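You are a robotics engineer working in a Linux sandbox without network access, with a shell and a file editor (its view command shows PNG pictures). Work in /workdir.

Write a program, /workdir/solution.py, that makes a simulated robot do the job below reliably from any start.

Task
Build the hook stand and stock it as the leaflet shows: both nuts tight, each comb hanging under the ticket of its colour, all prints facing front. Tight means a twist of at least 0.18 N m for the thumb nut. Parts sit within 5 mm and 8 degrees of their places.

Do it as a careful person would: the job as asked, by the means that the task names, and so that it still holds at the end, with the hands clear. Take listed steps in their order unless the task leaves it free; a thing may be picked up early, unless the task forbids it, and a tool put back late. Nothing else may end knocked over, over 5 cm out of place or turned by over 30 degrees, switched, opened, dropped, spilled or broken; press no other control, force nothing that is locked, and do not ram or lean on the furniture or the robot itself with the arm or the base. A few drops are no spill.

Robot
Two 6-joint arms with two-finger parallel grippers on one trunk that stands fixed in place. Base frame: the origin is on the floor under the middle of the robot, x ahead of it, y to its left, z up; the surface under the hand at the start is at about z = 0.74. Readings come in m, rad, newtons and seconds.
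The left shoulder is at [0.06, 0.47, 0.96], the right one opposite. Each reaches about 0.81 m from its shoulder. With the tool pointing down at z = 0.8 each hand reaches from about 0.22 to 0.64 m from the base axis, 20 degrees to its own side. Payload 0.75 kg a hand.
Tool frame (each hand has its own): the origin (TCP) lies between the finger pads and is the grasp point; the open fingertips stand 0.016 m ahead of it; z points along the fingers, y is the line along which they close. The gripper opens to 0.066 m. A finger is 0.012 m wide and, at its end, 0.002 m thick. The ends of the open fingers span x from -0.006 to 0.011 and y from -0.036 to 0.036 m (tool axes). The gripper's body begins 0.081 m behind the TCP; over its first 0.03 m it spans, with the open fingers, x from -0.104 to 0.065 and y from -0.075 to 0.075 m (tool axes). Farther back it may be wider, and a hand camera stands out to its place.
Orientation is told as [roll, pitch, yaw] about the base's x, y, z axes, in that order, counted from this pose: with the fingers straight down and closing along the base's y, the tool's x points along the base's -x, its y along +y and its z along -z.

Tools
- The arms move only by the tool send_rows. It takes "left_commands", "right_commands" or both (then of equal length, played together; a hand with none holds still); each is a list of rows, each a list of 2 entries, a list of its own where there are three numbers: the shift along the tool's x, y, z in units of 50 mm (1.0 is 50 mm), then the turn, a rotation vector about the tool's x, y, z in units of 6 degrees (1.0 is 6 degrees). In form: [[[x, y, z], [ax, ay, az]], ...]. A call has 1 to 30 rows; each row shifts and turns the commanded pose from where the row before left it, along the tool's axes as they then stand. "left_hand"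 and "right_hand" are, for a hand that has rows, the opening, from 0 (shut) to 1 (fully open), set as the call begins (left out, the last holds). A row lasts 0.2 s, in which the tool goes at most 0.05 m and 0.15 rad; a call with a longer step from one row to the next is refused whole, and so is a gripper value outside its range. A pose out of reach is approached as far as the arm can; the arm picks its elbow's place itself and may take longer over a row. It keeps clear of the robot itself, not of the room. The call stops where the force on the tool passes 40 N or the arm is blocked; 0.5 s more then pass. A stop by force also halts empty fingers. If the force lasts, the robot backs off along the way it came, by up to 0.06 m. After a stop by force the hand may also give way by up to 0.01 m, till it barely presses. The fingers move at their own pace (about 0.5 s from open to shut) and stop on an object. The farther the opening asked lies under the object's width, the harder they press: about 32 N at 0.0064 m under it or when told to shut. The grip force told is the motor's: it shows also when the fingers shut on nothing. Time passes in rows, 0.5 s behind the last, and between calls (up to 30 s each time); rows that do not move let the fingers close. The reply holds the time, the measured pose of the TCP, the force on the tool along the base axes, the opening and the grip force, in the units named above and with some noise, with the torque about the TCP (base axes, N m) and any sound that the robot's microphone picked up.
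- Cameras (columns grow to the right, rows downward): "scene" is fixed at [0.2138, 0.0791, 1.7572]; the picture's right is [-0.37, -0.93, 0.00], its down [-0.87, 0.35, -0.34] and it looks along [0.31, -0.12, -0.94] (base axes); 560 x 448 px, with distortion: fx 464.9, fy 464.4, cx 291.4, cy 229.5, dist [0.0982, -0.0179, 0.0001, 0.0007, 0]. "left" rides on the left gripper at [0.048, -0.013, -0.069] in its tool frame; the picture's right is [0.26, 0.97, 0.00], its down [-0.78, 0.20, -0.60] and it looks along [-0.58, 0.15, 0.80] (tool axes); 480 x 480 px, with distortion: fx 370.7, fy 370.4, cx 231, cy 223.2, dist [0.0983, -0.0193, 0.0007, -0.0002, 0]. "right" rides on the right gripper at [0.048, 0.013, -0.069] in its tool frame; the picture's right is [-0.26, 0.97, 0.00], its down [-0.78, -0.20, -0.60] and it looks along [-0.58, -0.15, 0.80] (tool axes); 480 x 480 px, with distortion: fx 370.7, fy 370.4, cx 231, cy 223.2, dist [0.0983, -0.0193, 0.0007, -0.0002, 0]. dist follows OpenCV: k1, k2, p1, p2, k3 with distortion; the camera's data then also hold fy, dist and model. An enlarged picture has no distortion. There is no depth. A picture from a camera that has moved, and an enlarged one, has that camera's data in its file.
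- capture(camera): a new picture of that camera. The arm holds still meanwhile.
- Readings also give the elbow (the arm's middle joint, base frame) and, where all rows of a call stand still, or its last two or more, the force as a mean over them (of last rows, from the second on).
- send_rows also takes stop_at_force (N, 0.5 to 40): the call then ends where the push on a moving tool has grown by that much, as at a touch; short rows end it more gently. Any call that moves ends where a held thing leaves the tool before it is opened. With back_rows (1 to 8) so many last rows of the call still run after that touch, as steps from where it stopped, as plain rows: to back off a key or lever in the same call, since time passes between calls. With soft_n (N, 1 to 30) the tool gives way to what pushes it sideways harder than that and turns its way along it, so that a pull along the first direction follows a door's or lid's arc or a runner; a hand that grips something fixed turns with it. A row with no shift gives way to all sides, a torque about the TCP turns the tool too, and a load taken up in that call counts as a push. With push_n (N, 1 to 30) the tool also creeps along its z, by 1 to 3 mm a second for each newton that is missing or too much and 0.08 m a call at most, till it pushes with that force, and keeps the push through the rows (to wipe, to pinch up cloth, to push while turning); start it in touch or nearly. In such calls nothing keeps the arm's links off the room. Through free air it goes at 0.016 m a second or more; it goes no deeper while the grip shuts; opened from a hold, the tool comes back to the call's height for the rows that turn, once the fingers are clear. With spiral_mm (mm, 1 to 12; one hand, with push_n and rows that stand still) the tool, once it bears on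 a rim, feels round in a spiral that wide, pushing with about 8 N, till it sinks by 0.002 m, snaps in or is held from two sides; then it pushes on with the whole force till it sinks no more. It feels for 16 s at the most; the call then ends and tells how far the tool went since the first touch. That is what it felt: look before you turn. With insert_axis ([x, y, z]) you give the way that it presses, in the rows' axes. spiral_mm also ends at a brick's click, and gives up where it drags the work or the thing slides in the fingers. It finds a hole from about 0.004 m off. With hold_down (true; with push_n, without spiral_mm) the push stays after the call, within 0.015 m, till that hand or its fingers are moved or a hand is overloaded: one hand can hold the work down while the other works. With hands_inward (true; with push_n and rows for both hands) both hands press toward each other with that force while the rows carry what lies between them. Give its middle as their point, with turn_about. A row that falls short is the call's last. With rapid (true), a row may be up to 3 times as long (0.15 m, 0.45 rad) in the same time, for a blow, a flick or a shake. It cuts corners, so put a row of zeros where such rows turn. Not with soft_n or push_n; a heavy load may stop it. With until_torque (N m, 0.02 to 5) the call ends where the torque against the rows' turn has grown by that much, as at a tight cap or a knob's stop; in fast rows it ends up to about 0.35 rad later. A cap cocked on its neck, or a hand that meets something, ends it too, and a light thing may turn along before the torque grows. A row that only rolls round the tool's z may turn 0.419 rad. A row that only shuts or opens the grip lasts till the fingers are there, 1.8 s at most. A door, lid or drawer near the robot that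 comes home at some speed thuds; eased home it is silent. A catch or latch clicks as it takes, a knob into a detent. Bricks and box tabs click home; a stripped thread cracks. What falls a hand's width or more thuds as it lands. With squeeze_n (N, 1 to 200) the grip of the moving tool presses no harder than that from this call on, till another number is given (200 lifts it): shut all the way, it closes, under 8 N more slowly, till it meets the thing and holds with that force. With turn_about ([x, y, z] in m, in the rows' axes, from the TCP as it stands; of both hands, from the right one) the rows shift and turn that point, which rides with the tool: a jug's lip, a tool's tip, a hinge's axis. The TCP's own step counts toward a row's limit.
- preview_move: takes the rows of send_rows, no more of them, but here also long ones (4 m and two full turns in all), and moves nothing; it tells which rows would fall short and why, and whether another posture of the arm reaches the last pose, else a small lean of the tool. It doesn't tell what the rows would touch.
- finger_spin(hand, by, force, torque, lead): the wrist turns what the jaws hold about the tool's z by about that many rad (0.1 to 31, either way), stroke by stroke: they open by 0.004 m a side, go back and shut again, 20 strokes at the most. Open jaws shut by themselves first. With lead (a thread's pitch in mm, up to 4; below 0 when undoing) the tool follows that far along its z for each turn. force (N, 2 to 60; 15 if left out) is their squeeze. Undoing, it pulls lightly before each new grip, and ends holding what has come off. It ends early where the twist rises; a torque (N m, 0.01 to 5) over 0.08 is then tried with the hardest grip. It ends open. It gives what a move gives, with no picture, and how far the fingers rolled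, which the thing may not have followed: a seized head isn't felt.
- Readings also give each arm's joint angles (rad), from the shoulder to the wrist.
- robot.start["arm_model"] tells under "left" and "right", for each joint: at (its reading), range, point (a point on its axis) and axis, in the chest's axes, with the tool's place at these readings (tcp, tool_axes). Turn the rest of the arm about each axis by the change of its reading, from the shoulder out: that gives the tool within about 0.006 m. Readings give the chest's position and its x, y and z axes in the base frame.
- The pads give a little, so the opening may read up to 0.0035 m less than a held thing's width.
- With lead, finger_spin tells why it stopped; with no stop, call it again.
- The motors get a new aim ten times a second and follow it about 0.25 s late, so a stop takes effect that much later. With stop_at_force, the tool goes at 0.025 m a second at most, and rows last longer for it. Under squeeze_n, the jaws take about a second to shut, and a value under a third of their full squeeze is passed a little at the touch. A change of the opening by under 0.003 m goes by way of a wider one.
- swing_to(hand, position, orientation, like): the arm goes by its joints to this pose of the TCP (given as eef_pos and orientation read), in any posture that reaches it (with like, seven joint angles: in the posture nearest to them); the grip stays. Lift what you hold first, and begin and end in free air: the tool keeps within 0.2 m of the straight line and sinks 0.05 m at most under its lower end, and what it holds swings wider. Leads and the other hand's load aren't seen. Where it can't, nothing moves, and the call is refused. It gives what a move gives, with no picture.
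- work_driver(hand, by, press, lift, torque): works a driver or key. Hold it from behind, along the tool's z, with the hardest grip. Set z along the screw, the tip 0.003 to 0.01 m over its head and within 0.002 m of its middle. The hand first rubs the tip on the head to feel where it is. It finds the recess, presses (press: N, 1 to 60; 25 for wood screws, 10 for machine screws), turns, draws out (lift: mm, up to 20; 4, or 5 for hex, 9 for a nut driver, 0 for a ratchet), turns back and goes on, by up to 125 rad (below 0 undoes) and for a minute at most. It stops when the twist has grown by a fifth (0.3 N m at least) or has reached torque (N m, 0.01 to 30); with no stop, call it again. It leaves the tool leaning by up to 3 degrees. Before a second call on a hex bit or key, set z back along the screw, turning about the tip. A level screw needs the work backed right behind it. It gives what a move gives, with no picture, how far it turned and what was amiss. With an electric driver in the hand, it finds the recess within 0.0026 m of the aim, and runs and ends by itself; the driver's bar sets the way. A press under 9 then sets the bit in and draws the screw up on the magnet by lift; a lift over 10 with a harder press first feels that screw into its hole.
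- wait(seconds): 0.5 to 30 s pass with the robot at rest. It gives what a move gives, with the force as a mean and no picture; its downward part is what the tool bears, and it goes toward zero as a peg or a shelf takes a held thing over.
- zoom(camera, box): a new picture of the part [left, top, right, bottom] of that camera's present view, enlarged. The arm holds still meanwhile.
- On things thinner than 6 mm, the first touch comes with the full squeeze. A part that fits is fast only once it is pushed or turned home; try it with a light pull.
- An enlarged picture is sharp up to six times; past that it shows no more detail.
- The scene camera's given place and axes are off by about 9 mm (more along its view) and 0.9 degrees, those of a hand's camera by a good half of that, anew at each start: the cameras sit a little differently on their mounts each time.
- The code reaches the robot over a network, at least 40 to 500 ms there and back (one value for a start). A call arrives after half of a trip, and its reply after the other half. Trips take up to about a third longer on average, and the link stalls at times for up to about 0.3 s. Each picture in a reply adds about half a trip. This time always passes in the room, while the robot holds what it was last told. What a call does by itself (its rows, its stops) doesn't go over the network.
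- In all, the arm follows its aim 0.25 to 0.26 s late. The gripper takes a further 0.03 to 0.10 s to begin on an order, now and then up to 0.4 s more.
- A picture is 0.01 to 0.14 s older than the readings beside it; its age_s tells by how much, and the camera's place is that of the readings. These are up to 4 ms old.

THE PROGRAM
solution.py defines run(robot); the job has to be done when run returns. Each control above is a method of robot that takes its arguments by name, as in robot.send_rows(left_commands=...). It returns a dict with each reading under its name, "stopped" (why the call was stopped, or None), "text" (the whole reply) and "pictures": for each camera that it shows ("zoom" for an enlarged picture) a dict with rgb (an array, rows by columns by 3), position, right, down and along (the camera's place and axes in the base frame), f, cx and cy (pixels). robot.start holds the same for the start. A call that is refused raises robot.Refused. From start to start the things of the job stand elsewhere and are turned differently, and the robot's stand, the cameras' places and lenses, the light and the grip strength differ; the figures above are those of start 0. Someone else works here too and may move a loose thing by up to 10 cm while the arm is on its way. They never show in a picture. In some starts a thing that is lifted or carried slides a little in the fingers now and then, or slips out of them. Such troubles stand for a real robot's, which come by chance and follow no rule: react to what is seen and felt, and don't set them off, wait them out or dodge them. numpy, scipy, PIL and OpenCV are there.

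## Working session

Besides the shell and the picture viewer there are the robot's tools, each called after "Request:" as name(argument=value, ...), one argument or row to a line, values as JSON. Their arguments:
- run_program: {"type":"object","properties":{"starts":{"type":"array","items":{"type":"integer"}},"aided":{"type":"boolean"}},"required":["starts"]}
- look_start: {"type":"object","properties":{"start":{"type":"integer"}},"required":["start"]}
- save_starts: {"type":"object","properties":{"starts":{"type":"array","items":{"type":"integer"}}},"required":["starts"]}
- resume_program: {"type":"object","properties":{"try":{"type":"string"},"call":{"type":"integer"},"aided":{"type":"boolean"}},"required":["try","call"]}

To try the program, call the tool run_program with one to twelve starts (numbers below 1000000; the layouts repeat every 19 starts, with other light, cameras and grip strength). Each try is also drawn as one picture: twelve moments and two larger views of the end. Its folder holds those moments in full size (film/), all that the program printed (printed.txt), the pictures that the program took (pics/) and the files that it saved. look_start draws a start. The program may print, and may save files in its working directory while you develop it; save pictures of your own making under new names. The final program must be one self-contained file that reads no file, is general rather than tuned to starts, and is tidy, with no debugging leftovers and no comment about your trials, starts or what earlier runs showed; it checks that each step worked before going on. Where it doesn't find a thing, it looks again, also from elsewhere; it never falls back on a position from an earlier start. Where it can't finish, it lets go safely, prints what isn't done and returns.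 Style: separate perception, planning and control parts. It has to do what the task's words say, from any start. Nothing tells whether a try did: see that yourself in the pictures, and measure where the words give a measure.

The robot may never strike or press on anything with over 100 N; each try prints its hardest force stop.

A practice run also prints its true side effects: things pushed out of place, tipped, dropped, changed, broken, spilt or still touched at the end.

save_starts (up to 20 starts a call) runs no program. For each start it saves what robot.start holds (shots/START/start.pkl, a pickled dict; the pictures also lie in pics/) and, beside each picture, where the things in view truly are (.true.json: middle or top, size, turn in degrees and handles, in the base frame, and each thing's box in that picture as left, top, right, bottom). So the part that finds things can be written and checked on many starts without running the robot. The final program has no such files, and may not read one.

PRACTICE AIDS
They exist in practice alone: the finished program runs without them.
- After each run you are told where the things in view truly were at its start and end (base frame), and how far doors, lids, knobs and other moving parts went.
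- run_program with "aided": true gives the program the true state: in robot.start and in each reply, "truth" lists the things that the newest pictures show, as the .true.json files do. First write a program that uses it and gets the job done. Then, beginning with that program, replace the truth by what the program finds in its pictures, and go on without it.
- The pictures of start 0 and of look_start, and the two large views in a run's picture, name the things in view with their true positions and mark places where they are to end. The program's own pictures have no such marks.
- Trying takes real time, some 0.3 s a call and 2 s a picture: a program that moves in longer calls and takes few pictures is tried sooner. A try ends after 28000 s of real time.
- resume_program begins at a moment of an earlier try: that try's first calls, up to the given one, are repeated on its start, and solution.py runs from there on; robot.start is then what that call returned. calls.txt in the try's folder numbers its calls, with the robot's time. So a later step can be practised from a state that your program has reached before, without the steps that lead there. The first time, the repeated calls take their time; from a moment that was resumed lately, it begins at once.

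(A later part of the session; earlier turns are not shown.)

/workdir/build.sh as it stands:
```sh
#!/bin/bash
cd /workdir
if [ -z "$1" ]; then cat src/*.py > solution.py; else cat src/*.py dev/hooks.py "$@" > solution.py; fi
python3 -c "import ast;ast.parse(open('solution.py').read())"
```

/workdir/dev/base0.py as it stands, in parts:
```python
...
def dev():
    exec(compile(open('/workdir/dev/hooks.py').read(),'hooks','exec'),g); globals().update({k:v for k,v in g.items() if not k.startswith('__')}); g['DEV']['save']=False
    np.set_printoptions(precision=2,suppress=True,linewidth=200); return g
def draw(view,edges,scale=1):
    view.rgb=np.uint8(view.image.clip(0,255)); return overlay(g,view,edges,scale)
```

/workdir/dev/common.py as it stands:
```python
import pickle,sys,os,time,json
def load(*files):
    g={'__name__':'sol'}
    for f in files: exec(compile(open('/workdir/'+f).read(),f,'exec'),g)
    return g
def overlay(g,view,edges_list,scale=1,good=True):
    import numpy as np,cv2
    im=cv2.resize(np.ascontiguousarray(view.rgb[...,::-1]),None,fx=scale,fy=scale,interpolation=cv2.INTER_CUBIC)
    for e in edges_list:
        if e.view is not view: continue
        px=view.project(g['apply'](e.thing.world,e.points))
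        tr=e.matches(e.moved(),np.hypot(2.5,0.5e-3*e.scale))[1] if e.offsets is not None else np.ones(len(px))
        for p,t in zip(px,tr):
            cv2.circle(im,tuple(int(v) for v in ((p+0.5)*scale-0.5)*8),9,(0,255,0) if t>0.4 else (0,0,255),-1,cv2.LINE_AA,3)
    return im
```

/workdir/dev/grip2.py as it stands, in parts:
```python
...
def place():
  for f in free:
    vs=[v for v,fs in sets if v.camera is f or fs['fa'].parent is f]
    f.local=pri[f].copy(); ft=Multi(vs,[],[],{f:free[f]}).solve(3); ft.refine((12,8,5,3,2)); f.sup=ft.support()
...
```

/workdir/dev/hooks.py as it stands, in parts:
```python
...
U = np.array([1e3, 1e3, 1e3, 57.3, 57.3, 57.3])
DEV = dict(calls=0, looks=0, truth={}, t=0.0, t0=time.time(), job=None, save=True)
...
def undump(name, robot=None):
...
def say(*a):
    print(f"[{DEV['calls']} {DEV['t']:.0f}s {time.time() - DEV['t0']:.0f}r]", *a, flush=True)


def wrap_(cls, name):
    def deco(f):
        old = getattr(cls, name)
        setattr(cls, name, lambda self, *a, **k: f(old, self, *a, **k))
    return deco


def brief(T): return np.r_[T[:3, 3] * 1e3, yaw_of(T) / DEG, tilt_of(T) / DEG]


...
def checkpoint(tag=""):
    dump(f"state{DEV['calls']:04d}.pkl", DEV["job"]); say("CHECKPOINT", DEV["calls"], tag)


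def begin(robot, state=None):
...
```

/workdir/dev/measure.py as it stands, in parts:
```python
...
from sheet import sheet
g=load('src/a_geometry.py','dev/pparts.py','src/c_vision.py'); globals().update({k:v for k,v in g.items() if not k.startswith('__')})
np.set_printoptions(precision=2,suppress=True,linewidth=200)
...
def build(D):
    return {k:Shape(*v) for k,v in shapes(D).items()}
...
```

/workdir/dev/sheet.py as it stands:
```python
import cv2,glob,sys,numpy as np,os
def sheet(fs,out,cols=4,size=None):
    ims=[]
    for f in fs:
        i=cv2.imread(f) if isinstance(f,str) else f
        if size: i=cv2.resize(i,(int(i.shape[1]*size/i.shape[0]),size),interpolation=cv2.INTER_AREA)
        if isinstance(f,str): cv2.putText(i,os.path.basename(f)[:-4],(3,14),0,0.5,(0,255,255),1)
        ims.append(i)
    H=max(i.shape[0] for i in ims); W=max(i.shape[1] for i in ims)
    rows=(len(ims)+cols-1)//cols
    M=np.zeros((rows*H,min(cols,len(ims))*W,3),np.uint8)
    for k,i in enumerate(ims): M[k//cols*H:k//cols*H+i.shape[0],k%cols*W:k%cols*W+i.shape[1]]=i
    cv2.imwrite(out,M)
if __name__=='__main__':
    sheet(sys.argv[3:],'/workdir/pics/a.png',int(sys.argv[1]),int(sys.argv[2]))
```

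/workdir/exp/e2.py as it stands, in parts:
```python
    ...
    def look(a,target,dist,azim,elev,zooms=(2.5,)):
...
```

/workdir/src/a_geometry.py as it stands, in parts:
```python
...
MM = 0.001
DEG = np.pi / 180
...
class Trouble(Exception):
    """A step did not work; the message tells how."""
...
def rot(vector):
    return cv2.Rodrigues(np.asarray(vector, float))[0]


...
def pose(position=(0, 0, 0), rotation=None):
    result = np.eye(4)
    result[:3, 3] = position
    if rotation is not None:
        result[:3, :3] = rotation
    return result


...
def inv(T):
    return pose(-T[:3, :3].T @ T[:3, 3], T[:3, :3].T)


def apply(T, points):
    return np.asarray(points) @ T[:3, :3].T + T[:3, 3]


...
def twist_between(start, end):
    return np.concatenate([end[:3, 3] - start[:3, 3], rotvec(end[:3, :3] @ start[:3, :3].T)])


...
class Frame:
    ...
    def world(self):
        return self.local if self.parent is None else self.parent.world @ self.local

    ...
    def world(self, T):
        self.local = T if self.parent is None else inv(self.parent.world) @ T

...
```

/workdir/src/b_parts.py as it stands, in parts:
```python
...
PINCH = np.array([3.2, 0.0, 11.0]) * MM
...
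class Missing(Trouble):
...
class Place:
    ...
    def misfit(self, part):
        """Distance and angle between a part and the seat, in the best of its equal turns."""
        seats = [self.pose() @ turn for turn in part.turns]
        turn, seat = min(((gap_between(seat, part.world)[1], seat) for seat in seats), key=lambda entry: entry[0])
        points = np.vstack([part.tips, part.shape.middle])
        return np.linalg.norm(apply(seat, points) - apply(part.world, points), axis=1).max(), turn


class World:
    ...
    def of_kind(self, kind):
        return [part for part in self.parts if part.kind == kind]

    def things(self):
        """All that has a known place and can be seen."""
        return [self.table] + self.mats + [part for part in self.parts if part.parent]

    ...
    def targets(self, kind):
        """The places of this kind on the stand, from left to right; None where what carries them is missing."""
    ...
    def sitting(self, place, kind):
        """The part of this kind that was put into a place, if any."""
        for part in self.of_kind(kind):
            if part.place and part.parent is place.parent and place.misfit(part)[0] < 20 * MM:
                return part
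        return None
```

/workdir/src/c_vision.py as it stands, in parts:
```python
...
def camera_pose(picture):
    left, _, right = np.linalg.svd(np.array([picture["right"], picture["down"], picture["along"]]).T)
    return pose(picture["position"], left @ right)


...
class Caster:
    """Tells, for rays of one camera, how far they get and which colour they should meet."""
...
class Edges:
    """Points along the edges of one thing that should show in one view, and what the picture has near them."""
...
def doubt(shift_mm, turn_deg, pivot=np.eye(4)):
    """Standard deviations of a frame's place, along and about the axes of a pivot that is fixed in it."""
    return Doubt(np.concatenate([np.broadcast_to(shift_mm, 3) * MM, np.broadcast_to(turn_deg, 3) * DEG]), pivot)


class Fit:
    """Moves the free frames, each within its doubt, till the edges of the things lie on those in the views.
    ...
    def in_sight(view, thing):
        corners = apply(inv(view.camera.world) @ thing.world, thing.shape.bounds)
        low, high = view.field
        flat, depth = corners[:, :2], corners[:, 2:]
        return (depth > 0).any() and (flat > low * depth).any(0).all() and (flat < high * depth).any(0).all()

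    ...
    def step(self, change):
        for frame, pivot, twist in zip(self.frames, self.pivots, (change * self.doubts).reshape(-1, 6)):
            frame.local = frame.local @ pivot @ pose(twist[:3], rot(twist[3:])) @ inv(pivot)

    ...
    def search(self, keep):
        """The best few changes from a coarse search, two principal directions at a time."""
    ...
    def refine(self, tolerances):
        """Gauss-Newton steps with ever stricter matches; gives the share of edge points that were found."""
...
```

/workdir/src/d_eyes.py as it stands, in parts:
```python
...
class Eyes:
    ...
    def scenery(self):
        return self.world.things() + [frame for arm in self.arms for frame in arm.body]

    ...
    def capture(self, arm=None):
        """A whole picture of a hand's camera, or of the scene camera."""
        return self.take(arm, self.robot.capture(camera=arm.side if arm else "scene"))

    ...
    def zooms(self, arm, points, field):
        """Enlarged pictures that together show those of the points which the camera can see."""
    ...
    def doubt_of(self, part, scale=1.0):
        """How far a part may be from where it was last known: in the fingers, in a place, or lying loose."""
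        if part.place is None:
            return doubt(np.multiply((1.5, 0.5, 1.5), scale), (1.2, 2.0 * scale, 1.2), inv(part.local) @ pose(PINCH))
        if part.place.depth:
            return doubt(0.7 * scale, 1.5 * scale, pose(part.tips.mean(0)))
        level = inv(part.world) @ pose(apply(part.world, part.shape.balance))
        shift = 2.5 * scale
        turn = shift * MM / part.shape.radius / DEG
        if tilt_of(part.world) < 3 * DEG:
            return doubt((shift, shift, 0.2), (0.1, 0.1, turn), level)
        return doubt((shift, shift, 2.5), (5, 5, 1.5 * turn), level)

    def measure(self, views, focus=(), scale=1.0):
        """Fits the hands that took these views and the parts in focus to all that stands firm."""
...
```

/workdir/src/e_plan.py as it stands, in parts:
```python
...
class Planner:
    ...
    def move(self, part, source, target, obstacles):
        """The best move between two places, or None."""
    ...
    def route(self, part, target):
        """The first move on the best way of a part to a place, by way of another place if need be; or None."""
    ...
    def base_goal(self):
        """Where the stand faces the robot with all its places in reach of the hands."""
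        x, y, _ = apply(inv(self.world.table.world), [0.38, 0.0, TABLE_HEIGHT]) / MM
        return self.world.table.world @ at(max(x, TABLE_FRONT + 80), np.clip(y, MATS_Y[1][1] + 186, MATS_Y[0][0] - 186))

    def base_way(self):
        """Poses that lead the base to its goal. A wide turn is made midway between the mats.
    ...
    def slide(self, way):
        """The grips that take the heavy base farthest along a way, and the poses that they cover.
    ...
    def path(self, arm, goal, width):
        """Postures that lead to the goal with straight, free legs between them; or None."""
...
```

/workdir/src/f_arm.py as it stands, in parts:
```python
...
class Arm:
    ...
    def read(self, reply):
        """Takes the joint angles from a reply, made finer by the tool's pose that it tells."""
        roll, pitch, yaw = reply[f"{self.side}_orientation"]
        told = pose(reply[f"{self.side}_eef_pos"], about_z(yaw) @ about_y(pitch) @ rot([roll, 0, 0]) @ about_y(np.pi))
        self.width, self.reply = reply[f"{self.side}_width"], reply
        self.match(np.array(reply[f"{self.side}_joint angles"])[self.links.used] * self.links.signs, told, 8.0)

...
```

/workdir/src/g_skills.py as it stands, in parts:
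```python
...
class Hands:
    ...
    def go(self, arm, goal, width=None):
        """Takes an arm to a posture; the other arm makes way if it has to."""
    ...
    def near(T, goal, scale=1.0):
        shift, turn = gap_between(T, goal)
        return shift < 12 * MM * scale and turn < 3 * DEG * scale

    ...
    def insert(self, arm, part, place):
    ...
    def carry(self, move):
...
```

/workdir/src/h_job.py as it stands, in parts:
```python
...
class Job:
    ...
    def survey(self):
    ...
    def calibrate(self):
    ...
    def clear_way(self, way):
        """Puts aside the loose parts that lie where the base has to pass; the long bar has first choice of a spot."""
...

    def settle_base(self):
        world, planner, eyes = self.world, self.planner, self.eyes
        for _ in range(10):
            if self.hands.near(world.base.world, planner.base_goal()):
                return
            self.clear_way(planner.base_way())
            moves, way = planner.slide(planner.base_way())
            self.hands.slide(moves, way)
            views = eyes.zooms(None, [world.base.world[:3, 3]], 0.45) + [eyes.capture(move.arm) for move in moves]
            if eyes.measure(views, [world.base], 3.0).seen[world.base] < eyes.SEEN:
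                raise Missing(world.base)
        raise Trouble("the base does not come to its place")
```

```bash
cd /workdir; cat > exp/e11.py <<'E'
def run(robot):
    job=begin(robot)
    job.survey(); job.calibrate(); checkpoint('calibrated')
    job.settle_base()
    checkpoint('base')
E
cat >> dev/hooks.py <<'E'


_steer = steer
def steer(aims):
    r = _steer(aims)
    say("   steer", *[f"{a.side[0]} off {twist_between(a.hand.world, T)[[0, 1, 2, 5]] * U[[0, 1, 2, 5]]} F {np.array(a.reply[a.side + '_ft_force'])} w {a.width * 1e3:.0f}" for a, T in aims.items()])
    return r


@wrap_(Hands, "slide")
def _(old, self, moves, way):
    say("SLIDE", brief(way[0]), "to", brief(way[-1]), [(m.arm.side, np.round(apply(m.grasp, PINCH) * 1e3).tolist(), m.grasp[:3, 2].round(1).tolist()) for m in moves])
    old(self, moves, way); say(" slid to", brief(self.world.base.world))


_print = print
def print(*a, **k):
    with open("log.txt", "a") as f: _print(*a, file=f)
    if not str(a[0]).startswith("[") or any(w in str(a[1:2]) for w in LOUD): _print(*a, **k)
LOUD = ("STOPPED", "CHECKPOINT", "SOUND")
E
./build.sh exp/e11.py
```

```text
(no output)
```

Request:
run_program(
  starts=[0,14],
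  aided=true,
)

```text
start 0: the program crashed; ended at 193 s after 117 calls; force stops 0; side effects: none; picture: runs/017_start0/film.png
truly, at the start (base frame, m): hook stand base middle [0.577, -0.004, 0.762], turned -97.0 degrees; upright middle [0.655, 0.245, 0.829], turned -90.0 degrees; upright middle [0.655, 0.305, 0.829], turned -90.0 degrees; dotted back panel middle [0.52, 0.38, 0.812], turned 0.0 degrees; hook bar middle [0.438, -0.027, 0.751], turned -88.0 degrees; display hook middle [0.434, -0.233, 0.779], turned -90.0 degrees; green comb middle [0.647, -0.335, 0.801], turned -90.0 degrees; green ticket middle [0.465, 0.24, 0.766], turned -90.0 degrees; display hook middle [0.434, -0.285, 0.779], turned -90.0 degrees; pink comb middle [0.567, -0.255, 0.801], turned -90.0 degrees; pink ticket middle [0.545, 0.24, 0.766], turned -90.0 degrees; display hook middle [0.434, -0.337, 0.779], turned -90.0 degrees; orange comb middle [0.647, -0.255, 0.801], turned -90.0 degrees; orange ticket middle [0.465, 0.31, 0.766], turned -90.0 degrees; display hook middle [0.434, -0.389, 0.779], turned -90.0 degrees; purple comb middle [0.567, -0.335, 0.801], turned -90.0 degrees
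truly, at the end (base frame, m): hook stand base middle [0.577, -0.004, 0.762], turned -97.0 degrees; upright middle [0.655, 0.245, 0.829], turned -90.0 degrees; upright middle [0.655, 0.305, 0.829], turned -90.0 degrees; dotted back panel middle [0.52, 0.38, 0.812], turned 0.0 degrees; hook bar middle [0.511, -0.458, 0.751], turned 0.0 degrees; display hook middle [0.434, -0.233, 0.779], turned -90.0 degrees; green comb middle [0.647, -0.335, 0.801], turned -90.0 degrees; display hook middle [0.434, -0.285, 0.779], turned -90.0 degrees; pink comb middle [0.567, -0.255, 0.801], turned -90.0 degrees; pink ticket middle [0.545, 0.24, 0.766], turned -90.0 degrees; display hook middle [0.434, -0.337, 0.779], turned -90.0 degrees; orange comb middle [0.647, -0.255, 0.801], turned -90.0 degrees; orange ticket middle [0.465, 0.31, 0.766], turned -90.0 degrees; display hook middle [0.434, -0.389, 0.779], turned -90.0 degrees; purple comb middle [0.567, -0.335, 0.801], turned -90.0 degrees; purple ticket middle [0.545, 0.31, 0.766], turned -90.0 degrees
[24 65s 61r] CHECKPOINT 24 calibrated
Traceback (most recent call last):
  File "solution.py", line 2424, in run
    job.settle_base()
    ~~~~~~~~~~~~~~~^^
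  File "solution.py", line 2236, in settle_base
    self.hands.slide(moves, way)
    ~~~~~~~~~~~~~~~~^^^^^^^^^^^^
  File "solution.py", line 2310, in <lambda>
    setattr(cls, name, lambda self, *a, **k: f(old, self, *a, **k))
                                             ~^^^^^^^^^^^^^^^^^^^^
  File "solution.py", line 2413, in _
    old(self, moves, way); say(" slid to", brief(self.world.base.world))
    ~~~^^^^^^^^^^^^^^^^^^
  File "solution.py", line 2008, in slide
    self.grip(move)
    ~~~~~~~~~^^^^^^
  File "solution.py", line 1998, in grip
    self.approach(arm, part, move.grasp, move.openings[0])
    ~~~~~~~~~~~~~^^^^^^^^^^^^^^^^^^^^^^^^^^^^^^^^^^^^^^^^^
  File "solution.py", line 1982, in approach
    raise Missing(part)
<run_path>.Missing: the base is not where it should be

start 14: the program crashed; ended at 79 s after 32 calls; force stops 0; side effects: none; picture: runs/017_start14/film.png
truly, at the start (base frame, m): hook stand base middle [0.518, 0.08, 0.762], turned 88.0 degrees; upright middle [0.605, 0.345, 0.829], turned -90.0 degrees; upright middle [0.605, 0.405, 0.829], turned -90.0 degrees; dotted back panel middle [0.47, 0.48, 0.812], turned 0.0 degrees; hook bar middle [0.292, 0.094, 0.751], turned 90.0 degrees; display hook middle [0.384, -0.133, 0.779], turned -90.0 degrees; green comb middle [0.597, -0.235, 0.801], turned -90.0 degrees; green ticket middle [0.415, 0.34, 0.766], turned -90.0 degrees; display hook middle [0.384, -0.185, 0.779], turned -90.0 degrees; pink comb middle [0.517, -0.155, 0.801], turned -90.0 degrees; pink ticket middle [0.495, 0.34, 0.766], turned -90.0 degrees; display hook middle [0.384, -0.237, 0.779], turned -90.0 degrees; orange comb middle [0.597, -0.155, 0.801], turned -90.0 degrees; orange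 ticket middle [0.415, 0.41, 0.766], turned -90.0 degrees; display hook middle [0.384, -0.289, 0.779], turned -90.0 degrees; purple comb middle [0.517, -0.235, 0.801], turned -90.0 degrees
truly, at the end (base frame, m): hook stand base middle [0.518, 0.08, 0.762], turned 88.0 degrees; upright middle [0.605, 0.345, 0.829], turned -90.0 degrees; upright middle [0.605, 0.405, 0.829], turned -90.0 degrees; dotted back panel middle [0.47, 0.48, 0.812], turned 0.0 degrees; hook bar middle [0.292, 0.094, 0.751], turned 90.0 degrees; display hook middle [0.384, -0.133, 0.779], turned -90.0 degrees; green comb middle [0.597, -0.235, 0.801], turned -90.0 degrees; green ticket middle [0.415, 0.34, 0.766], turned -90.0 degrees; display hook middle [0.384, -0.185, 0.779], turned -90.0 degrees; pink comb middle [0.517, -0.155, 0.801], turned -90.0 degrees; pink ticket middle [0.495, 0.34, 0.766], turned -90.0 degrees; display hook middle [0.384, -0.237, 0.779], turned -90.0 degrees; orange comb middle [0.597, -0.155, 0.801], turned -90.0 degrees; orange ticket middle [0.415, 0.41, 0.766], turned -90.0 degrees; display hook middle [0.384, -0.289, 0.779], turned -90.0 degrees; purple comb middle [0.517, -0.235, 0.801], turned -90.0 degrees
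[24 64s 63r] CHECKPOINT 24 calibrated
Traceback (most recent call last):
  File "solution.py", line 2424, in run
    job.settle_base()
    ~~~~~~~~~~~~~~~^^
  File "solution.py", line 2234, in settle_base
    self.clear_way(planner.base_way())
    ~~~~~~~~~~~~~~^^^^^^^^^^^^^^^^^^^^
  File "solution.py", line 2226, in clear_way
    self.hands.carry(move)
    ~~~~~~~~~~~~~~~~^^^^^^
  File "solution.py", line 2310, in <lambda>
    setattr(cls, name, lambda self, *a, **k: f(old, self, *a, **k))
                                             ~^^^^^^^^^^^^^^^^^^^^
  File "solution.py", line 2348, in _
    old(self, m)
    ~~~^^^^^^^^^
  File "solution.py", line 2163, in carry
    self.pick(move)
    ~~~~~~~~~^^^^^^
  File "solution.py", line 2040, in pick
    self.grip(move)
    ~~~~~~~~~^^^^^^
  File "solution.py", line 1998, in grip
    self.approach(arm, part, move.grasp, move.openings[0])
    ~~~~~~~~~~~~~^^^^^^^^^^^^^^^^^^^^^^^^^^^^^^^^^^^^^^^^^
  File "solution.py", line 1986, in approach
    raise Trouble(f"the {part.name} lies otherwise than thought")
<run_path>.Trouble: the nut lies otherwise than thought
```

```bash
cd /workdir; cat > dev/look.py <<'E'
"""python3 dev/look.py RUN N [N...]: redo measurement N and draw it"""
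from base0 import *
globals().update({k:v for k,v in dev().items() if k[:2]!='__'})
def load_look(run,n):
    d=glob.glob(f'/workdir/runs/{run}*')[0]
    job,views,focus,scale=undump(f'{d}/look{int(n):03d}.pkl'); DEV['job']=job
    return job,views,focus,scale
if __name__=='__main__':
    ims=[]
    for n in sys.argv[2:]:
        job,views,focus,scale=load_look(sys.argv[1],n)
        if scale is None:
            job.eyes.search(views,focus); fit=Fit(views,job.world.things()[1:],job.eyes.scenery(),{v.camera:doubt(1e-3,1e-3) for v in views}); fit.refine((1,))
        else: fit=job.eyes.measure(views,focus,scale)
        ims+=[draw(v,fit.edges) for v in views]
    sheet(ims,'pics/a.png',min(4,len(ims)) if len(ims)!=6 else 3)
E
tail -12 runs/017_start0/log.txt | cut -c1-250; tail -9 runs/017_start14/log.txt | cut -c1-250
```

```text
[102 173s 170r]    step err [ 1.6 -0.1  1.2] 0.4d lag [ -3.2 -14.2   4.3 -14.6  -8.8   7.6] F [3.3 0.6 2.2] s 7.3 off [ 1.6  0.2  0.9  1.6 -0.4 -1. ]
[103 174s 171r]    step err [ 0.3 -0.4  0.3] 0.3d lag [ -1.4 -11.3   0.3 -16.5  -3.2  12.5] F [3.1 0.3 2. ] s 4.5 off [ 0.3 -0.1  0.7  0.3 -0.7 -0.7]
[104 175s 172r]    step err [-1.1  0.2  0. ] 0.2d lag [ -3.4  -9.6  -3.4 -13.1  -3.3   9.7] F [-8.  -0.6  2.6] s 1.5 off [-1.   0.3 -0.3 -1.  -0.1  0.3]
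[105 176s 172r]    step err [-0.2 -0.1  2.9] 0.2d lag [ -2.3  -4.   -3.  -15.5 -10.6  12.2] F [-12.9   0.9   8.7] s 1.5 off [-0.5 -0.  -0.3 -0.5 -0.   0.1]
[106 176s 173r]    step err [1.2 0.  2.7] 0.4d lag [ -1.6   2.3  -3.6 -17.1 -10.5  11.6] F [-15.8  -0.4  11.5] s 1.3 off [ 1.  -0.3  0.6  1.   0.3 -0.7]
[108 180s 175r]   width 37.8 -> 37.4 force 0.0
[113 181s 179r]  look24 x1.0 034_zoom:0.78/583 035_zoom:0.82/332 036_zoom:0.75/335 037_right:0.62/307 | bar:0.73/904 | right hand [ 0.4 -0.8 -0.5  0.3 -0.1  0.1]; bar [-1.  -0.8  0.2 -0.3  0.1  0.3] 0.4s
[113 181s 179r]  done; misfit [2.1 0.4]
[113 181s 180r] SLIDE [572.   -5.5 740.   -6.5   0. ] to [382.6   0.  740.    0.4   0. ] [('left', [43.0, 150.0, 40.0], [0.6, 0.0, -0.8]), ('right', [43.0, -150.0, 40.0], [0.8, 0.0, -0.6])]
[113 181s 181r]   path left 2 0.2s
[117 192s 187r]  look25 x1.0 038_left:0.99/98 039_zoom:0.71/23 | base:0.00/0 | left hand [-0.1  0.8  1.  -0.1 -0.1  0.2] 0.2s
[117 192s 188r]  look26 x3.5 038_left:0.99/98 039_zoom:0.71/23 | base:0.00/0 | left hand [ 0.1  0.1  0.7 -0.2 -0.   0. ] 0.1s
[23 58s 60r]   path right 1 0.1s
[24 64s 63r] CHECKPOINT 24 calibrated
[24 64s 69r] CARRY nut right cost 8.30 width 27 open [44.8 44.8] from [353.8  62.6 740.  134.5   0. ] to [ 453.  -252.6  746.    90.     0. ] depth 0 z [ 1.2  1.2 -9.8] [ 1.7 -0.  -9.8] xz -0.2 strain 0.71 0.00
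[24 64s 69r]   path right 1 0.1s
[27 74s 76r]  look13 x1.0 012_right:0.72/434 013_zoom:0.80/180 | nut:0.49/76 | right hand [ 1.   0.7 -2.1 -0.  -0.  -0. ]; nut [ 0.   0.6 -0.  -0.   0.   0.4]; base [ 0.  -0.1 -0.1 -0.1  0.  -0. ] 0.5s
[29 78s 78r]    step err [-0.8  0.   1.1] 0.2d lag [  3.   -4.2   0.8   3.7 -10.2   2. ] F [ -8.  -14.3   2.8] 
[30 78s 78r]    step err [-1.  -0.9 -1. ] 0.1d lag [ 2.7 -2.  -6.6  2.2 -7.3  1.4] F [ -9.4 -18.    2.9] 
[32 78s 80r]  look14 x1.0 014_right:0.60/179 015_zoom:0.28/7 | nut:0.39/82 | right hand [ 1.2 -0.4  1.5 -0.2  0.1  0.1]; base [-2.2 -1.3 -0.2 -0.  -0.   0.1] 0.5s
[32 78s 81r]  look15 x3.5 014_right:0.73/115 015_zoom:0.51/8 | nut:0.63/84 | right hand [-1.8 -1.   0.3 -0.1 -0.1 -0.1]; nut [-0.1 -1.3 -0.   0.   0.  22.8]; base [ 0.3 -0.4 -0.3  0.   0.  -0.1] 0.5s
```

```bash
cd /workdir; rm -f pics/a.png; python3 dev/look.py 017_start0 25 >/dev/null; cp pics/a.png pics/b.png;  python3 dev/look.py 017_start14 13 14 > /dev/null; python3 -c "
import sys; sys.path.insert(0,'dev'); from sheet import *
sheet(['pics/b.png','pics/a.png'],'pics/a.png',1)"
```

```text
(no output)
```

View /workdir/pics/a.png

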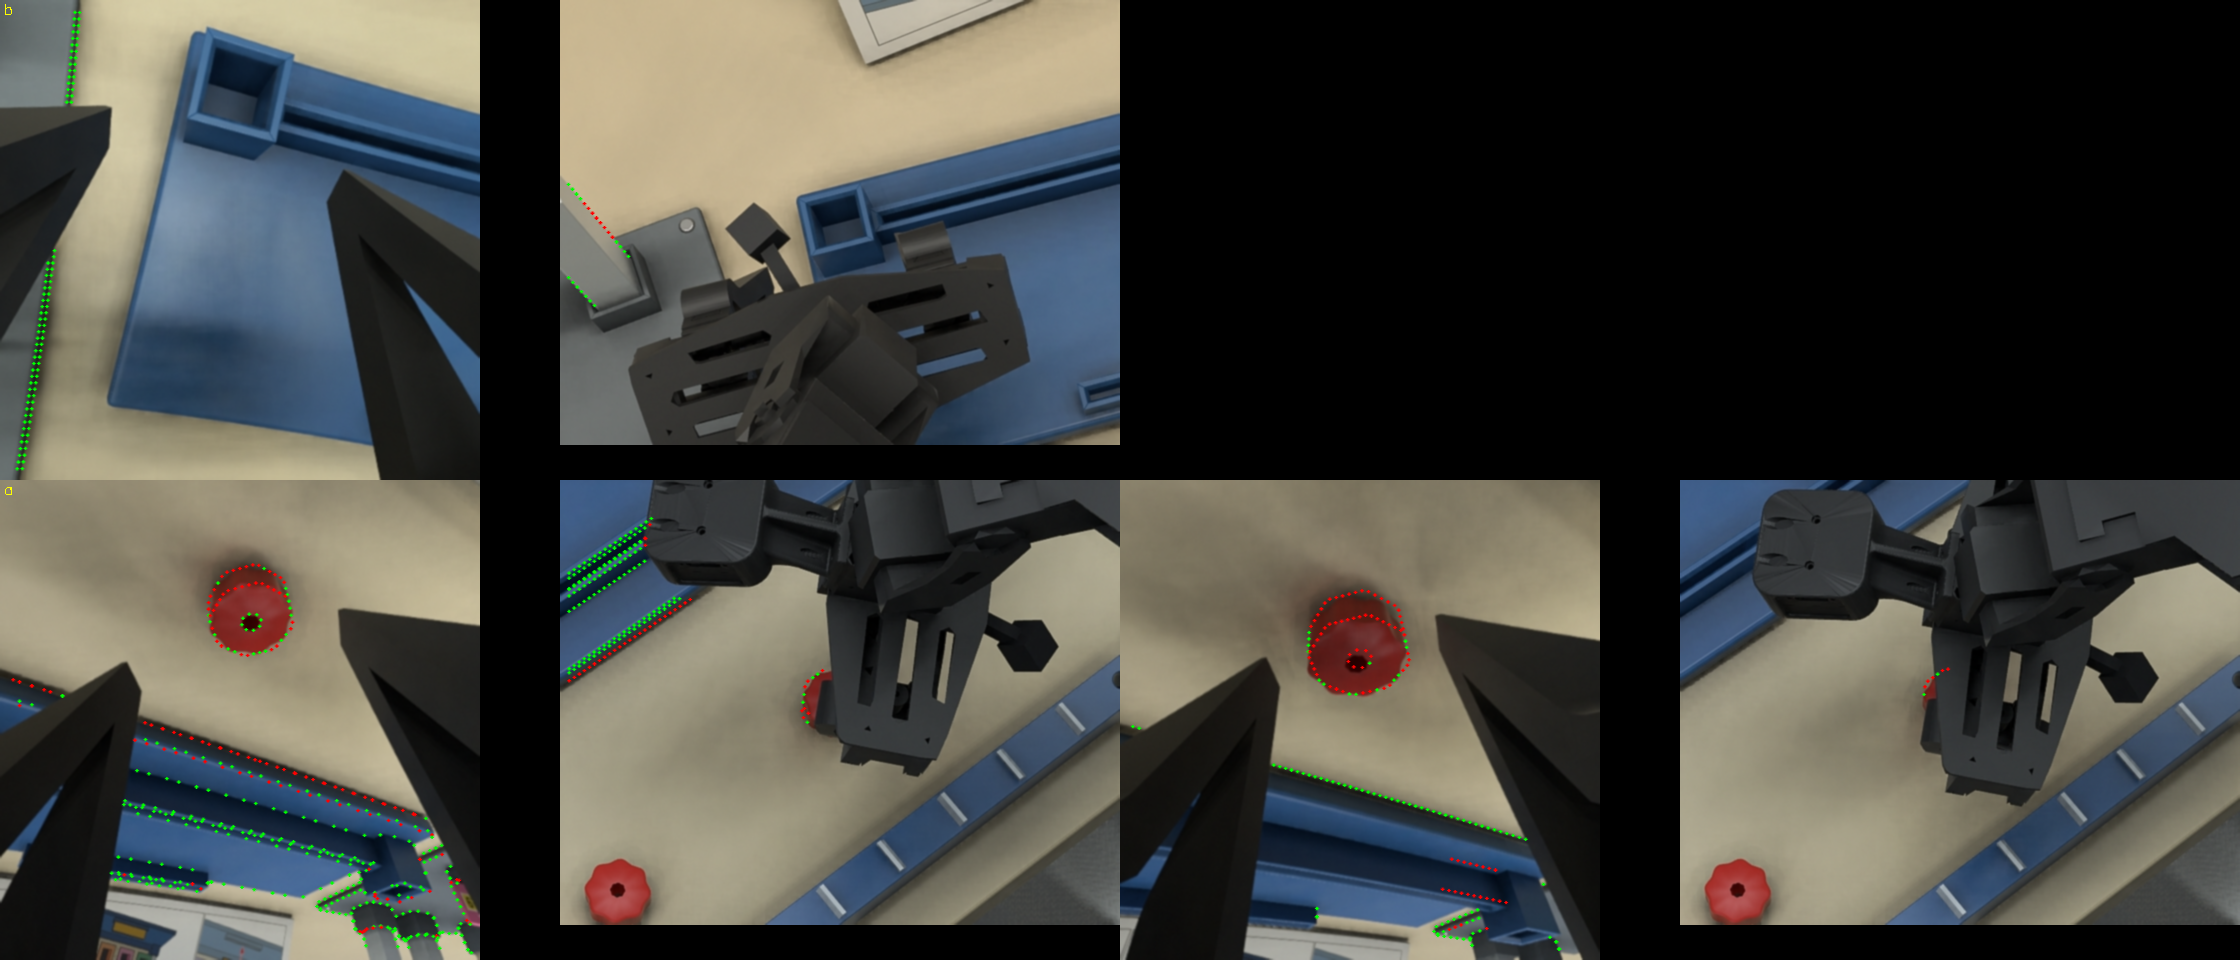

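```bash
cd /workdir; cat > dev/t1.py <<'E'
from look import *
job,views,focus,scale=load_look('017_start0',25)
w=job.world; print(brief(w.base.world), w.base.place.depth, focus[0] is w.base, w.base.parent is w.table, Fit.in_sight(views[0],w.base))
print(w.base.world)
c=Caster(views[0].camera.world,job.eyes.scenery()); print(len(Edges(views[0],w.base,c,6,250)))
E
python3 dev/t1.py; grep -n "base \[" runs/017_start0/log.txt | sed 's/.*look/look/; s/|.*base \[/ base [/' | cut -c1-120
```

```text
0
1:[6 6s 17r]  search1 base [574.6  -5.9 740.1  -6.3   0. ] 6.8s
look5 x1.0 004_left:0.85/546  base [-1.  -0.4 -0.   0.   0.   0.2] 0.6s
look6 x1.0 005_left:0.82/719  base [-0.1  0.5  0.2  0.1 -0.1  0.1] 0.4s
look7 x1.0 006_left:0.91/490  base [-0.5 -0.4 -0.   0.   0.1 -0.5] 0.4s
look8 x1.0 007_left:0.84/483  base [ 1.  -0.2  0.   0.   0.  -0. ] 0.4s
look9 x1.0 008_right:0.77/1073  base [-0.3  0.2  0.1 -0.1 -0.1  0.1] 0.6s
look10 x1.0 009_right:0.80/914  base [ 0.6  1.3 -0.1  0.1  0.   0.2] 0.5s
look11 x1.0 010_right:0.86/426  base [-0.1 -0.9  0.  -0.1  0.  -0.2] 0.3s
look12 x1.0 011_right:0.79/846  base [-0.1  0.5  0.   0.   0.1  0.2] 0.5s
look13 x1.0 012_right:0.81/785 013_zoom:0.60/110  base [-1.   0.1 -0.   0.   0.  -0.2] 0.9s
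look17 x1.0 020_left:0.68/164 021_zoom:0.00/0  base [-1.2 -0.4 -0.1  0.  -0.  -0.1] 0.2s
```

```bash
cd /workdir; cat log.txt; rm log.txt; sed -i "s/g\['DEV'\]\['save'\]=False/g['DEV']['save']=False; g['print']=g['_print']; globals()['print']=g['_print']/" dev/base0.py
```

```text
[0 0s 0r]  look1 x1.0 038_left:0.99/98 039_zoom:0.71/23 | base:0.00/0 | left hand [-0.07  0.79  0.99 -0.1  -0.06  0.18] 0.2s
[0 0s 0r]  look1 x1.0 012_right:0.72/434 013_zoom:0.80/180 | nut:0.49/76 | right hand [ 0.99  0.74 -2.13 -0.01 -0.04 -0.01]; nut [ 0.03  0.64 -0.02 -0.    0.    0.38]; base [ 0.01 -0.07 -0.07 -0.07  0.01 -0.05] 0.4s
[0 0s 1r]  look2 x1.0 014_right:0.60/179 015_zoom:0.28/7 | nut:0.39/82 | right hand [ 1.18 -0.39  1.54 -0.25  0.09  0.11]; base [-2.16 -1.27 -0.17 -0.04 -0.04  0.13] 0.3s
[571.98  -5.49 740.21  -6.53   0.  ] 0.0 True True True
[[ 0.99  0.11  0.    0.57]
 [-0.11  0.99 -0.   -0.01]
 [-0.    0.    1.    0.74]
 [ 0.    0.    0.    1.  ]]
0
```

```bash
cd /workdir; python3 - <<'E'
s=open('src/a_geometry.py').read()
s=s.replace('''def apply(T, points):''','''def trued(T):
    """A pose freed of the rounding errors that pile up in its axes."""
    left, _, right = np.linalg.svd(T[:3, :3])
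    return pose(T[:3, 3], left @ right)


def apply(T, points):''')
s=s.replace("self.local = T if self.parent is None else inv(self.parent.world) @ T","self.local = trued(T if self.parent is None else inv(self.parent.world) @ T)")
open('src/a_geometry.py','w').write(s)
s=open('src/c_vision.py').read()
s=s.replace('''    left, _, right = np.linalg.svd(np.array([picture["right"], picture["down"], picture["along"]]).T)
    return pose(picture["position"], left @ right)''','''    return trued(pose(picture["position"], np.column_stack([picture["right"], picture["down"], picture["along"]])))''')
s=s.replace("frame.local = frame.local @ pivot @ pose(twist[:3], rot(twist[3:])) @ inv(pivot)","frame.local = trued(frame.local @ pivot @ pose(twist[:3], rot(twist[3:])) @ inv(pivot))")
open('src/c_vision.py','w').write(s)
E
cat > dev/t1.py <<'E'
from look import *
job,views,focus,scale=load_look('017_start0',25)
w=job.world; R=w.base.local[:3,:3]; print((R.T@R-np.eye(3))*1e3)
w.base.local=trued(w.base.local)
c=Caster(views[0].camera.world,job.eyes.scenery()); print(len(Edges(views[0],w.base,c,6,250)))
E
python3 dev/t1.py; grep -v "step err" runs/017_start0/log.txt | sed -n '24,60p' | cut -c1-260
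```

```text
[[-4.95  0.18  0.01]
 [ 0.18 -5.72  0.01]
 [ 0.01  0.01  2.84]]
250
[24 65s 65r] CARRY nut right cost 7.66 width 27 open [44.8 44.8] from [ 384.3 -159.1  740.  -136.5    0. ] to [ 514.2 -367.6  746.   -89.6    0. ] depth 0 z [ 1.2 -1.3 -9.8] [ 1.7  0.  -9.8] xz -0.2 strain 0.00 0.00
[24 65s 65r]   path right 1 0.1s
[27 72s 71r]  look13 x1.0 012_right:0.81/785 013_zoom:0.60/110 | nut:0.72/72 | right hand [ 0.8 -4.1 -0.4  0.2 -0.3  0. ]; nut [-0.7  0.5  0.   0.   0.   5.8]; base [-1.   0.1 -0.   0.   0.  -0.2] 0.9s
[32 76s 76r]  look14 x1.0 014_right:0.75/573 015_zoom:0.56/12 | nut:0.63/84 | right hand [ 0.5 -0.1  0.2  0.2  0.1  0.1]; nut [ 0.2 -0.7  0.1  0.   0.   0. ] 0.6s
[36 82s 79r]   width 0.0 -> 27.0 force 32.3
[37 83s 80r]   path right 3 0.4s
[42 89s 89r]  look15 x1.0 016_right:0.59/343 017_zoom:0.73/596 | nut:0.54/83 | right hand [ 1.3 -1.2 -0.3 -0.   0.1  0. ]; nut [-0.5 -1.5  0.1  0.6 -0.1 -0.1] 0.6s
[49 98s 96r]   width 44.8 -> 45.4 force 0.1
[52 99s 100r]  look16 x1.0 018_zoom:0.75/633 019_right:0.65/377 | nut:0.78/70 | right hand [ 0.5 -0.1 -0.1 -0.1 -0.1  0.1]; nut [-0.2  0.1  0.  -0.  -0.   0.6] 0.7s
[52 99s 100r]  done; misfit [0.9 0.6]
[52 99s 108r] CARRY nut left cost 4.06 width 27 open [44.8 44.8] from [335.4  90.9 740.   12.    0. ] to [419.7 261.7 746.   90.4   0. ] depth 0 z [  0.   0. -10.] [  0.  -0. -10.] xz -0.0 strain 0.00 0.00
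[52 99s 108r]   path left 1 0.2s
[55 113s 118r]  look17 x1.0 020_left:0.68/164 021_zoom:0.00/0 | nut:0.71/67 | left hand [ 0.6  0.9  1.8  0.1 -0.2  0. ]; nut [ 0.5  1.  -0.   0.  -0.   0.5]; base [-1.2 -0.4 -0.1  0.  -0.  -0.1] 0.2s
[60 117s 121r]  look18 x1.0 022_left:0.65/83 023_zoom:0.00/0 | nut:0.65/83 | left hand [-0.   0.1  0.  -0.  -0.   0. ]; nut [ 0.  -0.3 -0.   0.   0.  -0.2] 0.1s
[64 122s 124r]   width 0.0 -> 27.2 force 31.9
[65 124s 125r]   path left 2 0.1s
[69 130s 133r]  look19 x1.0 024_left:0.78/451 025_zoom:0.59/85 | nut:0.63/101 | left hand [-0.1  0.3 -0.2  0.   0.1  0.1]; nut [-0.   0.2 -0.1 -0.1  0.   0.1] 0.4s
[76 139s 140r]   width 44.8 -> 45.0 force 0.0
[79 140s 143r]  look20 x1.0 026_zoom:0.65/101 027_left:0.83/573 | nut:0.78/83 | left hand [ 0.1 -0.1  0.1 -0.1  0.   0. ]; nut [-0.8  0.3  0.  -0.  -0.   0.1] 0.5s
[79 140s 143r]  done; misfit [1.2 0.1]
[79 140s 144r] CARRY bar right cost 6.19 width 20 open [37.8 37.8] from [ 435.7  -30.4  740.1 -177.8    0.1] to [ 509.9 -460.7  740.   -89.6    0. ] depth 0 z [-0.1  1.7 -9.8] [-1.7 -0.  -9.8] xz 0.2 strain 0.45 0.00
[79 140s 144r]   path right 2 0.3s
[83 148s 150r]  look21 x1.0 028_right:0.69/346 029_zoom:0.63/250 | bar:0.66/500 | right hand [-3.1 -1.5 -1.3 -0.2  0.1  0. ]; bar [-0.3  0.6 -0.1  0.1  0.  -0.1] 0.5s
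[88 152s 154r]  look22 x1.0 030_right:0.60/250 031_zoom:0.74/250 | bar:0.67/500 | right hand [ 0.  -0.4  0.1  0.2  0.  -0. ]; bar [-0.1 -0.   0.  -0.   0.1  0. ] 0.3s
[94 159s 158r]   width 0.0 -> 19.5 force 32.0
[95 160s 160r]   path right 3 0.6s
[100 170s 169r]  look23 x1.0 032_right:0.50/286 033_zoom:0.84/586 | bar:0.60/422 | right hand [ 0.  -1.7 -1.7 -0.1 -0.  -0. ]; bar [-0.5 -1.1 -0.6  0.5  0.3  0.2] 0.3s
[108 180s 175r]   width 37.8 -> 37.4 force 0.0
[113 181s 179r]  look24 x1.0 034_zoom:0.78/583 035_zoom:0.82/332 036_zoom:0.75/335 037_right:0.62/307 | bar:0.73/904 | right hand [ 0.4 -0.8 -0.5  0.3 -0.1  0.1]; bar [-1.  -0.8  0.2 -0.3  0.1  0.3] 0.4s
[113 181s 179r]  done; misfit [2.1 0.4]
[113 181s 180r] SLIDE [572.   -5.5 740.   -6.5   0. ] to [382.6   0.  740.    0.4   0. ] [('left', [43.0, 150.0, 40.0], [0.6, 0.0, -0.8]), ('right', [43.0, -150.0, 40.0], [0.8, 0.0, -0.6])]
[113 181s 181r]   path left 2 0.2s
[117 192s 187r]  look25 x1.0 038_left:0.99/98 039_zoom:0.71/23 | base:0.00/0 | left hand [-0.1  0.8  1.  -0.1 -0.1  0.2] 0.2s
[117 192s 188r]  look26 x3.5 038_left:0.99/98 039_zoom:0.71/23 | base:0.00/0 | left hand [ 0.1  0.1  0.7 -0.2 -0.   0. ] 0.1s
```

```bash
cd /workdir; python3 - <<'E'
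s=open('src/h_job.py').read()
a=s.index('    def settle_base(')
s=s[:a]+'''    def move_base(self):
        world, planner, eyes = self.world, self.planner, self.eyes
        self.clear_way(planner.base_way())
        moves, way = planner.slide(planner.base_way())
        self.hands.slide(moves, way)
        views = eyes.zooms(None, [world.base.world[:3, 3]], 0.45) + [eyes.capture(move.arm) for move in moves]
        if eyes.measure(views, [world.base], 3.0).seen[world.base] < eyes.SEEN:
            raise Missing(world.base)

    def open_places(self):
        """The leaflet's places that are not yet properly filled, in order, each with the parts that may fill it."""
        world = self.world
        for kind in world.STEPS[1:]:
            places = world.targets(kind)[::-1 if kind in ("upright", "ticket") else 1]
            homes = [place and world.home(place, kind) for place in places]
            for place, part in zip(places, homes):
                if not part:
                    yield kind, place, [part for part in world.of_kind(kind)
                                        if part not in homes and (not place or part.colour == place.colour)]

    def advance(self):
        """Does the next thing that is to be done; tells whether there was one."""
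        world, planner = self.world, self.planner
        if not self.hands.near(world.base.world, planner.base_goal()) and not any(
                part.parent is world.base for part in world.parts):
            self.move_base()
            return True
        for kind, place, parts in self.open_places():
            moves = [move for part in parts if part.parent and (move := planner.route(part, place))]
            if not moves:
                raise Trouble(f"no {kind} can be brought to its place")
            self.hands.carry(min(moves, key=lambda move: move.cost))
            return True
        return False
'''
open('src/h_job.py','w').write(s)
s=open('src/b_parts.py').read()
s+='''
    def home(self, place, kind):
        """The part that fills a place as it should, if any."""
        part = self.sitting(place, kind)
        if part and part.colour == place.colour:
            shift, turn = place.misfit(part)
            return part if shift < 3.5 * MM * place.play and turn < 6.5 * DEG else None
        return None
'''
open('src/b_parts.py','w').write(s)
s=open('src/d_eyes.py').read()
s=s.replace("turn = shift * MM / part.shape.radius / DEG\n","turn = 15 if part.kind == \"nut\" else shift * MM / part.shape.radius / DEG\n")
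open('src/d_eyes.py','w').write(s)
E
cat > exp/go.py <<'E'


def run(robot):
    job = begin(robot, STATE)
    try:
        if not STATE:
            job.survey(); job.calibrate(); checkpoint('calibrated')
        patch(job)
        troubles = 0
        while True:
            kind = next(job.open_places(), ['end'])[0]
            if kind == UNTIL and (kind != 'upright' or job.hands.near(job.world.base.world, job.planner.base_goal())): break
            try:
                if not job.advance(): break
                checkpoint(kind)
            except Trouble as t:
                troubles += 1
                if 'otherwise' not in str(t) or troubles > 5: raise
                say("TROUBLE", t)
    except Exception as t:
        _print("FAILED", repr(t), [f"{f.name}:{f.lineno}" for f in traceback.extract_tb(t.__traceback__) if f.name not in ("_", "<lambda>")][-5:])
E
cat > mk.sh <<'E'
#!/bin/bash
# mk.sh STATE(run:call or -) UNTIL [exp file]
cd /workdir
if [ "$1" = "-" ]; then S=None; else S="'/workdir/runs/${1%:*}/state$(printf %04d ${1#*:}).pkl'"; fi
printf "\nSTATE, UNTIL = $S, '$2'\ndef patch(job): pass\n" > /tmp/cfg.py
./build.sh /tmp/cfg.py exp/go.py $3
E
chmod +x mk.sh; sed -i 's/^LOUD = .*/LOUD = ("STOPPED", "SOUND", "TROUBLE")/' dev/hooks.py; ./mk.sh - nut
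```

```text
(no output)
```

Request:
run_program(
  starts=[0,14],
)

```text
start 0: the program ran to its end; ended at 580 s after 422 calls; force stops 0; side effects: none; picture: runs/018_start0/film.png
truly, at the start (base frame, m): hook stand base middle [0.577, -0.004, 0.762], turned -97.0 degrees; upright middle [0.655, 0.245, 0.829], turned -90.0 degrees; upright middle [0.655, 0.305, 0.829], turned -90.0 degrees; dotted back panel middle [0.52, 0.38, 0.812], turned 0.0 degrees; hook bar middle [0.438, -0.027, 0.751], turned -88.0 degrees; display hook middle [0.434, -0.233, 0.779], turned -90.0 degrees; green comb middle [0.647, -0.335, 0.801], turned -90.0 degrees; green ticket middle [0.465, 0.24, 0.766], turned -90.0 degrees; display hook middle [0.434, -0.285, 0.779], turned -90.0 degrees; pink comb middle [0.567, -0.255, 0.801], turned -90.0 degrees; pink ticket middle [0.545, 0.24, 0.766], turned -90.0 degrees; display hook middle [0.434, -0.337, 0.779], turned -90.0 degrees; orange comb middle [0.647, -0.255, 0.801], turned -90.0 degrees; orange ticket middle [0.465, 0.31, 0.766], turned -90.0 degrees; display hook middle [0.434, -0.389, 0.779], turned -90.0 degrees; purple comb middle [0.567, -0.335, 0.801], turned -90.0 degrees
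truly, at the end (base frame, m): hook stand base middle [0.386, 0.004, 0.762], turned -89.0 degrees; upright middle [0.43, -0.145, 0.837], turned -180.0 degrees; upright middle [0.427, 0.155, 0.837], turned -180.0 degrees; dotted back panel middle [0.43, 0.004, 0.82], turned -89.0 degrees; hook bar middle [0.43, 0.005, 0.901], turned -90.0 degrees; display hook middle [0.434, -0.233, 0.779], turned -90.0 degrees; green comb middle [0.647, -0.335, 0.801], turned -90.0 degrees; green ticket middle [0.465, 0.24, 0.766], turned -90.0 degrees; display hook middle [0.434, -0.285, 0.779], turned -90.0 degrees; pink comb middle [0.567, -0.255, 0.801], turned -90.0 degrees; pink ticket middle [0.545, 0.24, 0.766], turned -90.0 degrees; display hook middle [0.434, -0.337, 0.779], turned -90.0 degrees; orange comb middle [0.647, -0.255, 0.801], turned -90.0 degrees; orange ticket middle [0.465, 0.31, 0.766], turned -90.0 degrees; display hook middle [0.434, -0.389, 0.779], turned -90.0 degrees; purple comb middle [0.567, -0.335, 0.801], turned -90.0 degrees

start 14: the program ran to its end; ended at 139 s after 73 calls; force stops 0; side effects: hooks nut is still touched; picture: runs/018_start14/film.png
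truly, at the start (base frame, m): hook stand base middle [0.518, 0.08, 0.762], turned 88.0 degrees; upright middle [0.605, 0.345, 0.829], turned -90.0 degrees; upright middle [0.605, 0.405, 0.829], turned -90.0 degrees; dotted back panel middle [0.47, 0.48, 0.812], turned 0.0 degrees; hook bar middle [0.292, 0.094, 0.751], turned 90.0 degrees; display hook middle [0.384, -0.133, 0.779], turned -90.0 degrees; green comb middle [0.597, -0.235, 0.801], turned -90.0 degrees; green ticket middle [0.415, 0.34, 0.766], turned -90.0 degrees; display hook middle [0.384, -0.185, 0.779], turned -90.0 degrees; pink comb middle [0.517, -0.155, 0.801], turned -90.0 degrees; pink ticket middle [0.495, 0.34, 0.766], turned -90.0 degrees; display hook middle [0.384, -0.237, 0.779], turned -90.0 degrees; orange comb middle [0.597, -0.155, 0.801], turned -90.0 degrees; orange ticket middle [0.415, 0.41, 0.766], turned -90.0 degrees; display hook middle [0.384, -0.289, 0.779], turned -90.0 degrees; purple comb middle [0.517, -0.235, 0.801], turned -90.0 degrees
truly, at the end (base frame, m): hook stand base middle [0.518, 0.08, 0.762], turned 88.0 degrees; upright middle [0.605, 0.345, 0.829], turned -90.0 degrees; upright middle [0.605, 0.405, 0.829], turned -90.0 degrees; dotted back panel middle [0.47, 0.48, 0.812], turned 0.0 degrees; hook bar middle [0.292, 0.094, 0.751], turned 90.0 degrees; display hook middle [0.384, -0.133, 0.779], turned -90.0 degrees; green comb middle [0.597, -0.235, 0.801], turned -90.0 degrees; green ticket middle [0.415, 0.34, 0.766], turned -90.0 degrees; display hook middle [0.384, -0.185, 0.779], turned -90.0 degrees; pink comb middle [0.517, -0.155, 0.801], turned -90.0 degrees; pink ticket middle [0.495, 0.34, 0.766], turned -90.0 degrees; display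 hook middle [0.384, -0.237, 0.779], turned -90.0 degrees; orange comb middle [0.597, -0.155, 0.801], turned -90.0 degrees; orange ticket middle [0.415, 0.41, 0.766], turned -90.0 degrees; display hook middle [0.384, -0.289, 0.779], turned -90.0 degrees; purple comb middle [0.517, -0.235, 0.801], turned -90.0 degrees
[27 75s 76r] TROUBLE the nut lies otherwise than thought
FAILED Missing('the nut is not where it should be') ['advance:2267', 'move_base:2244', 'clear_way:2239', 'carry:2180', 'set_down:2153']
```

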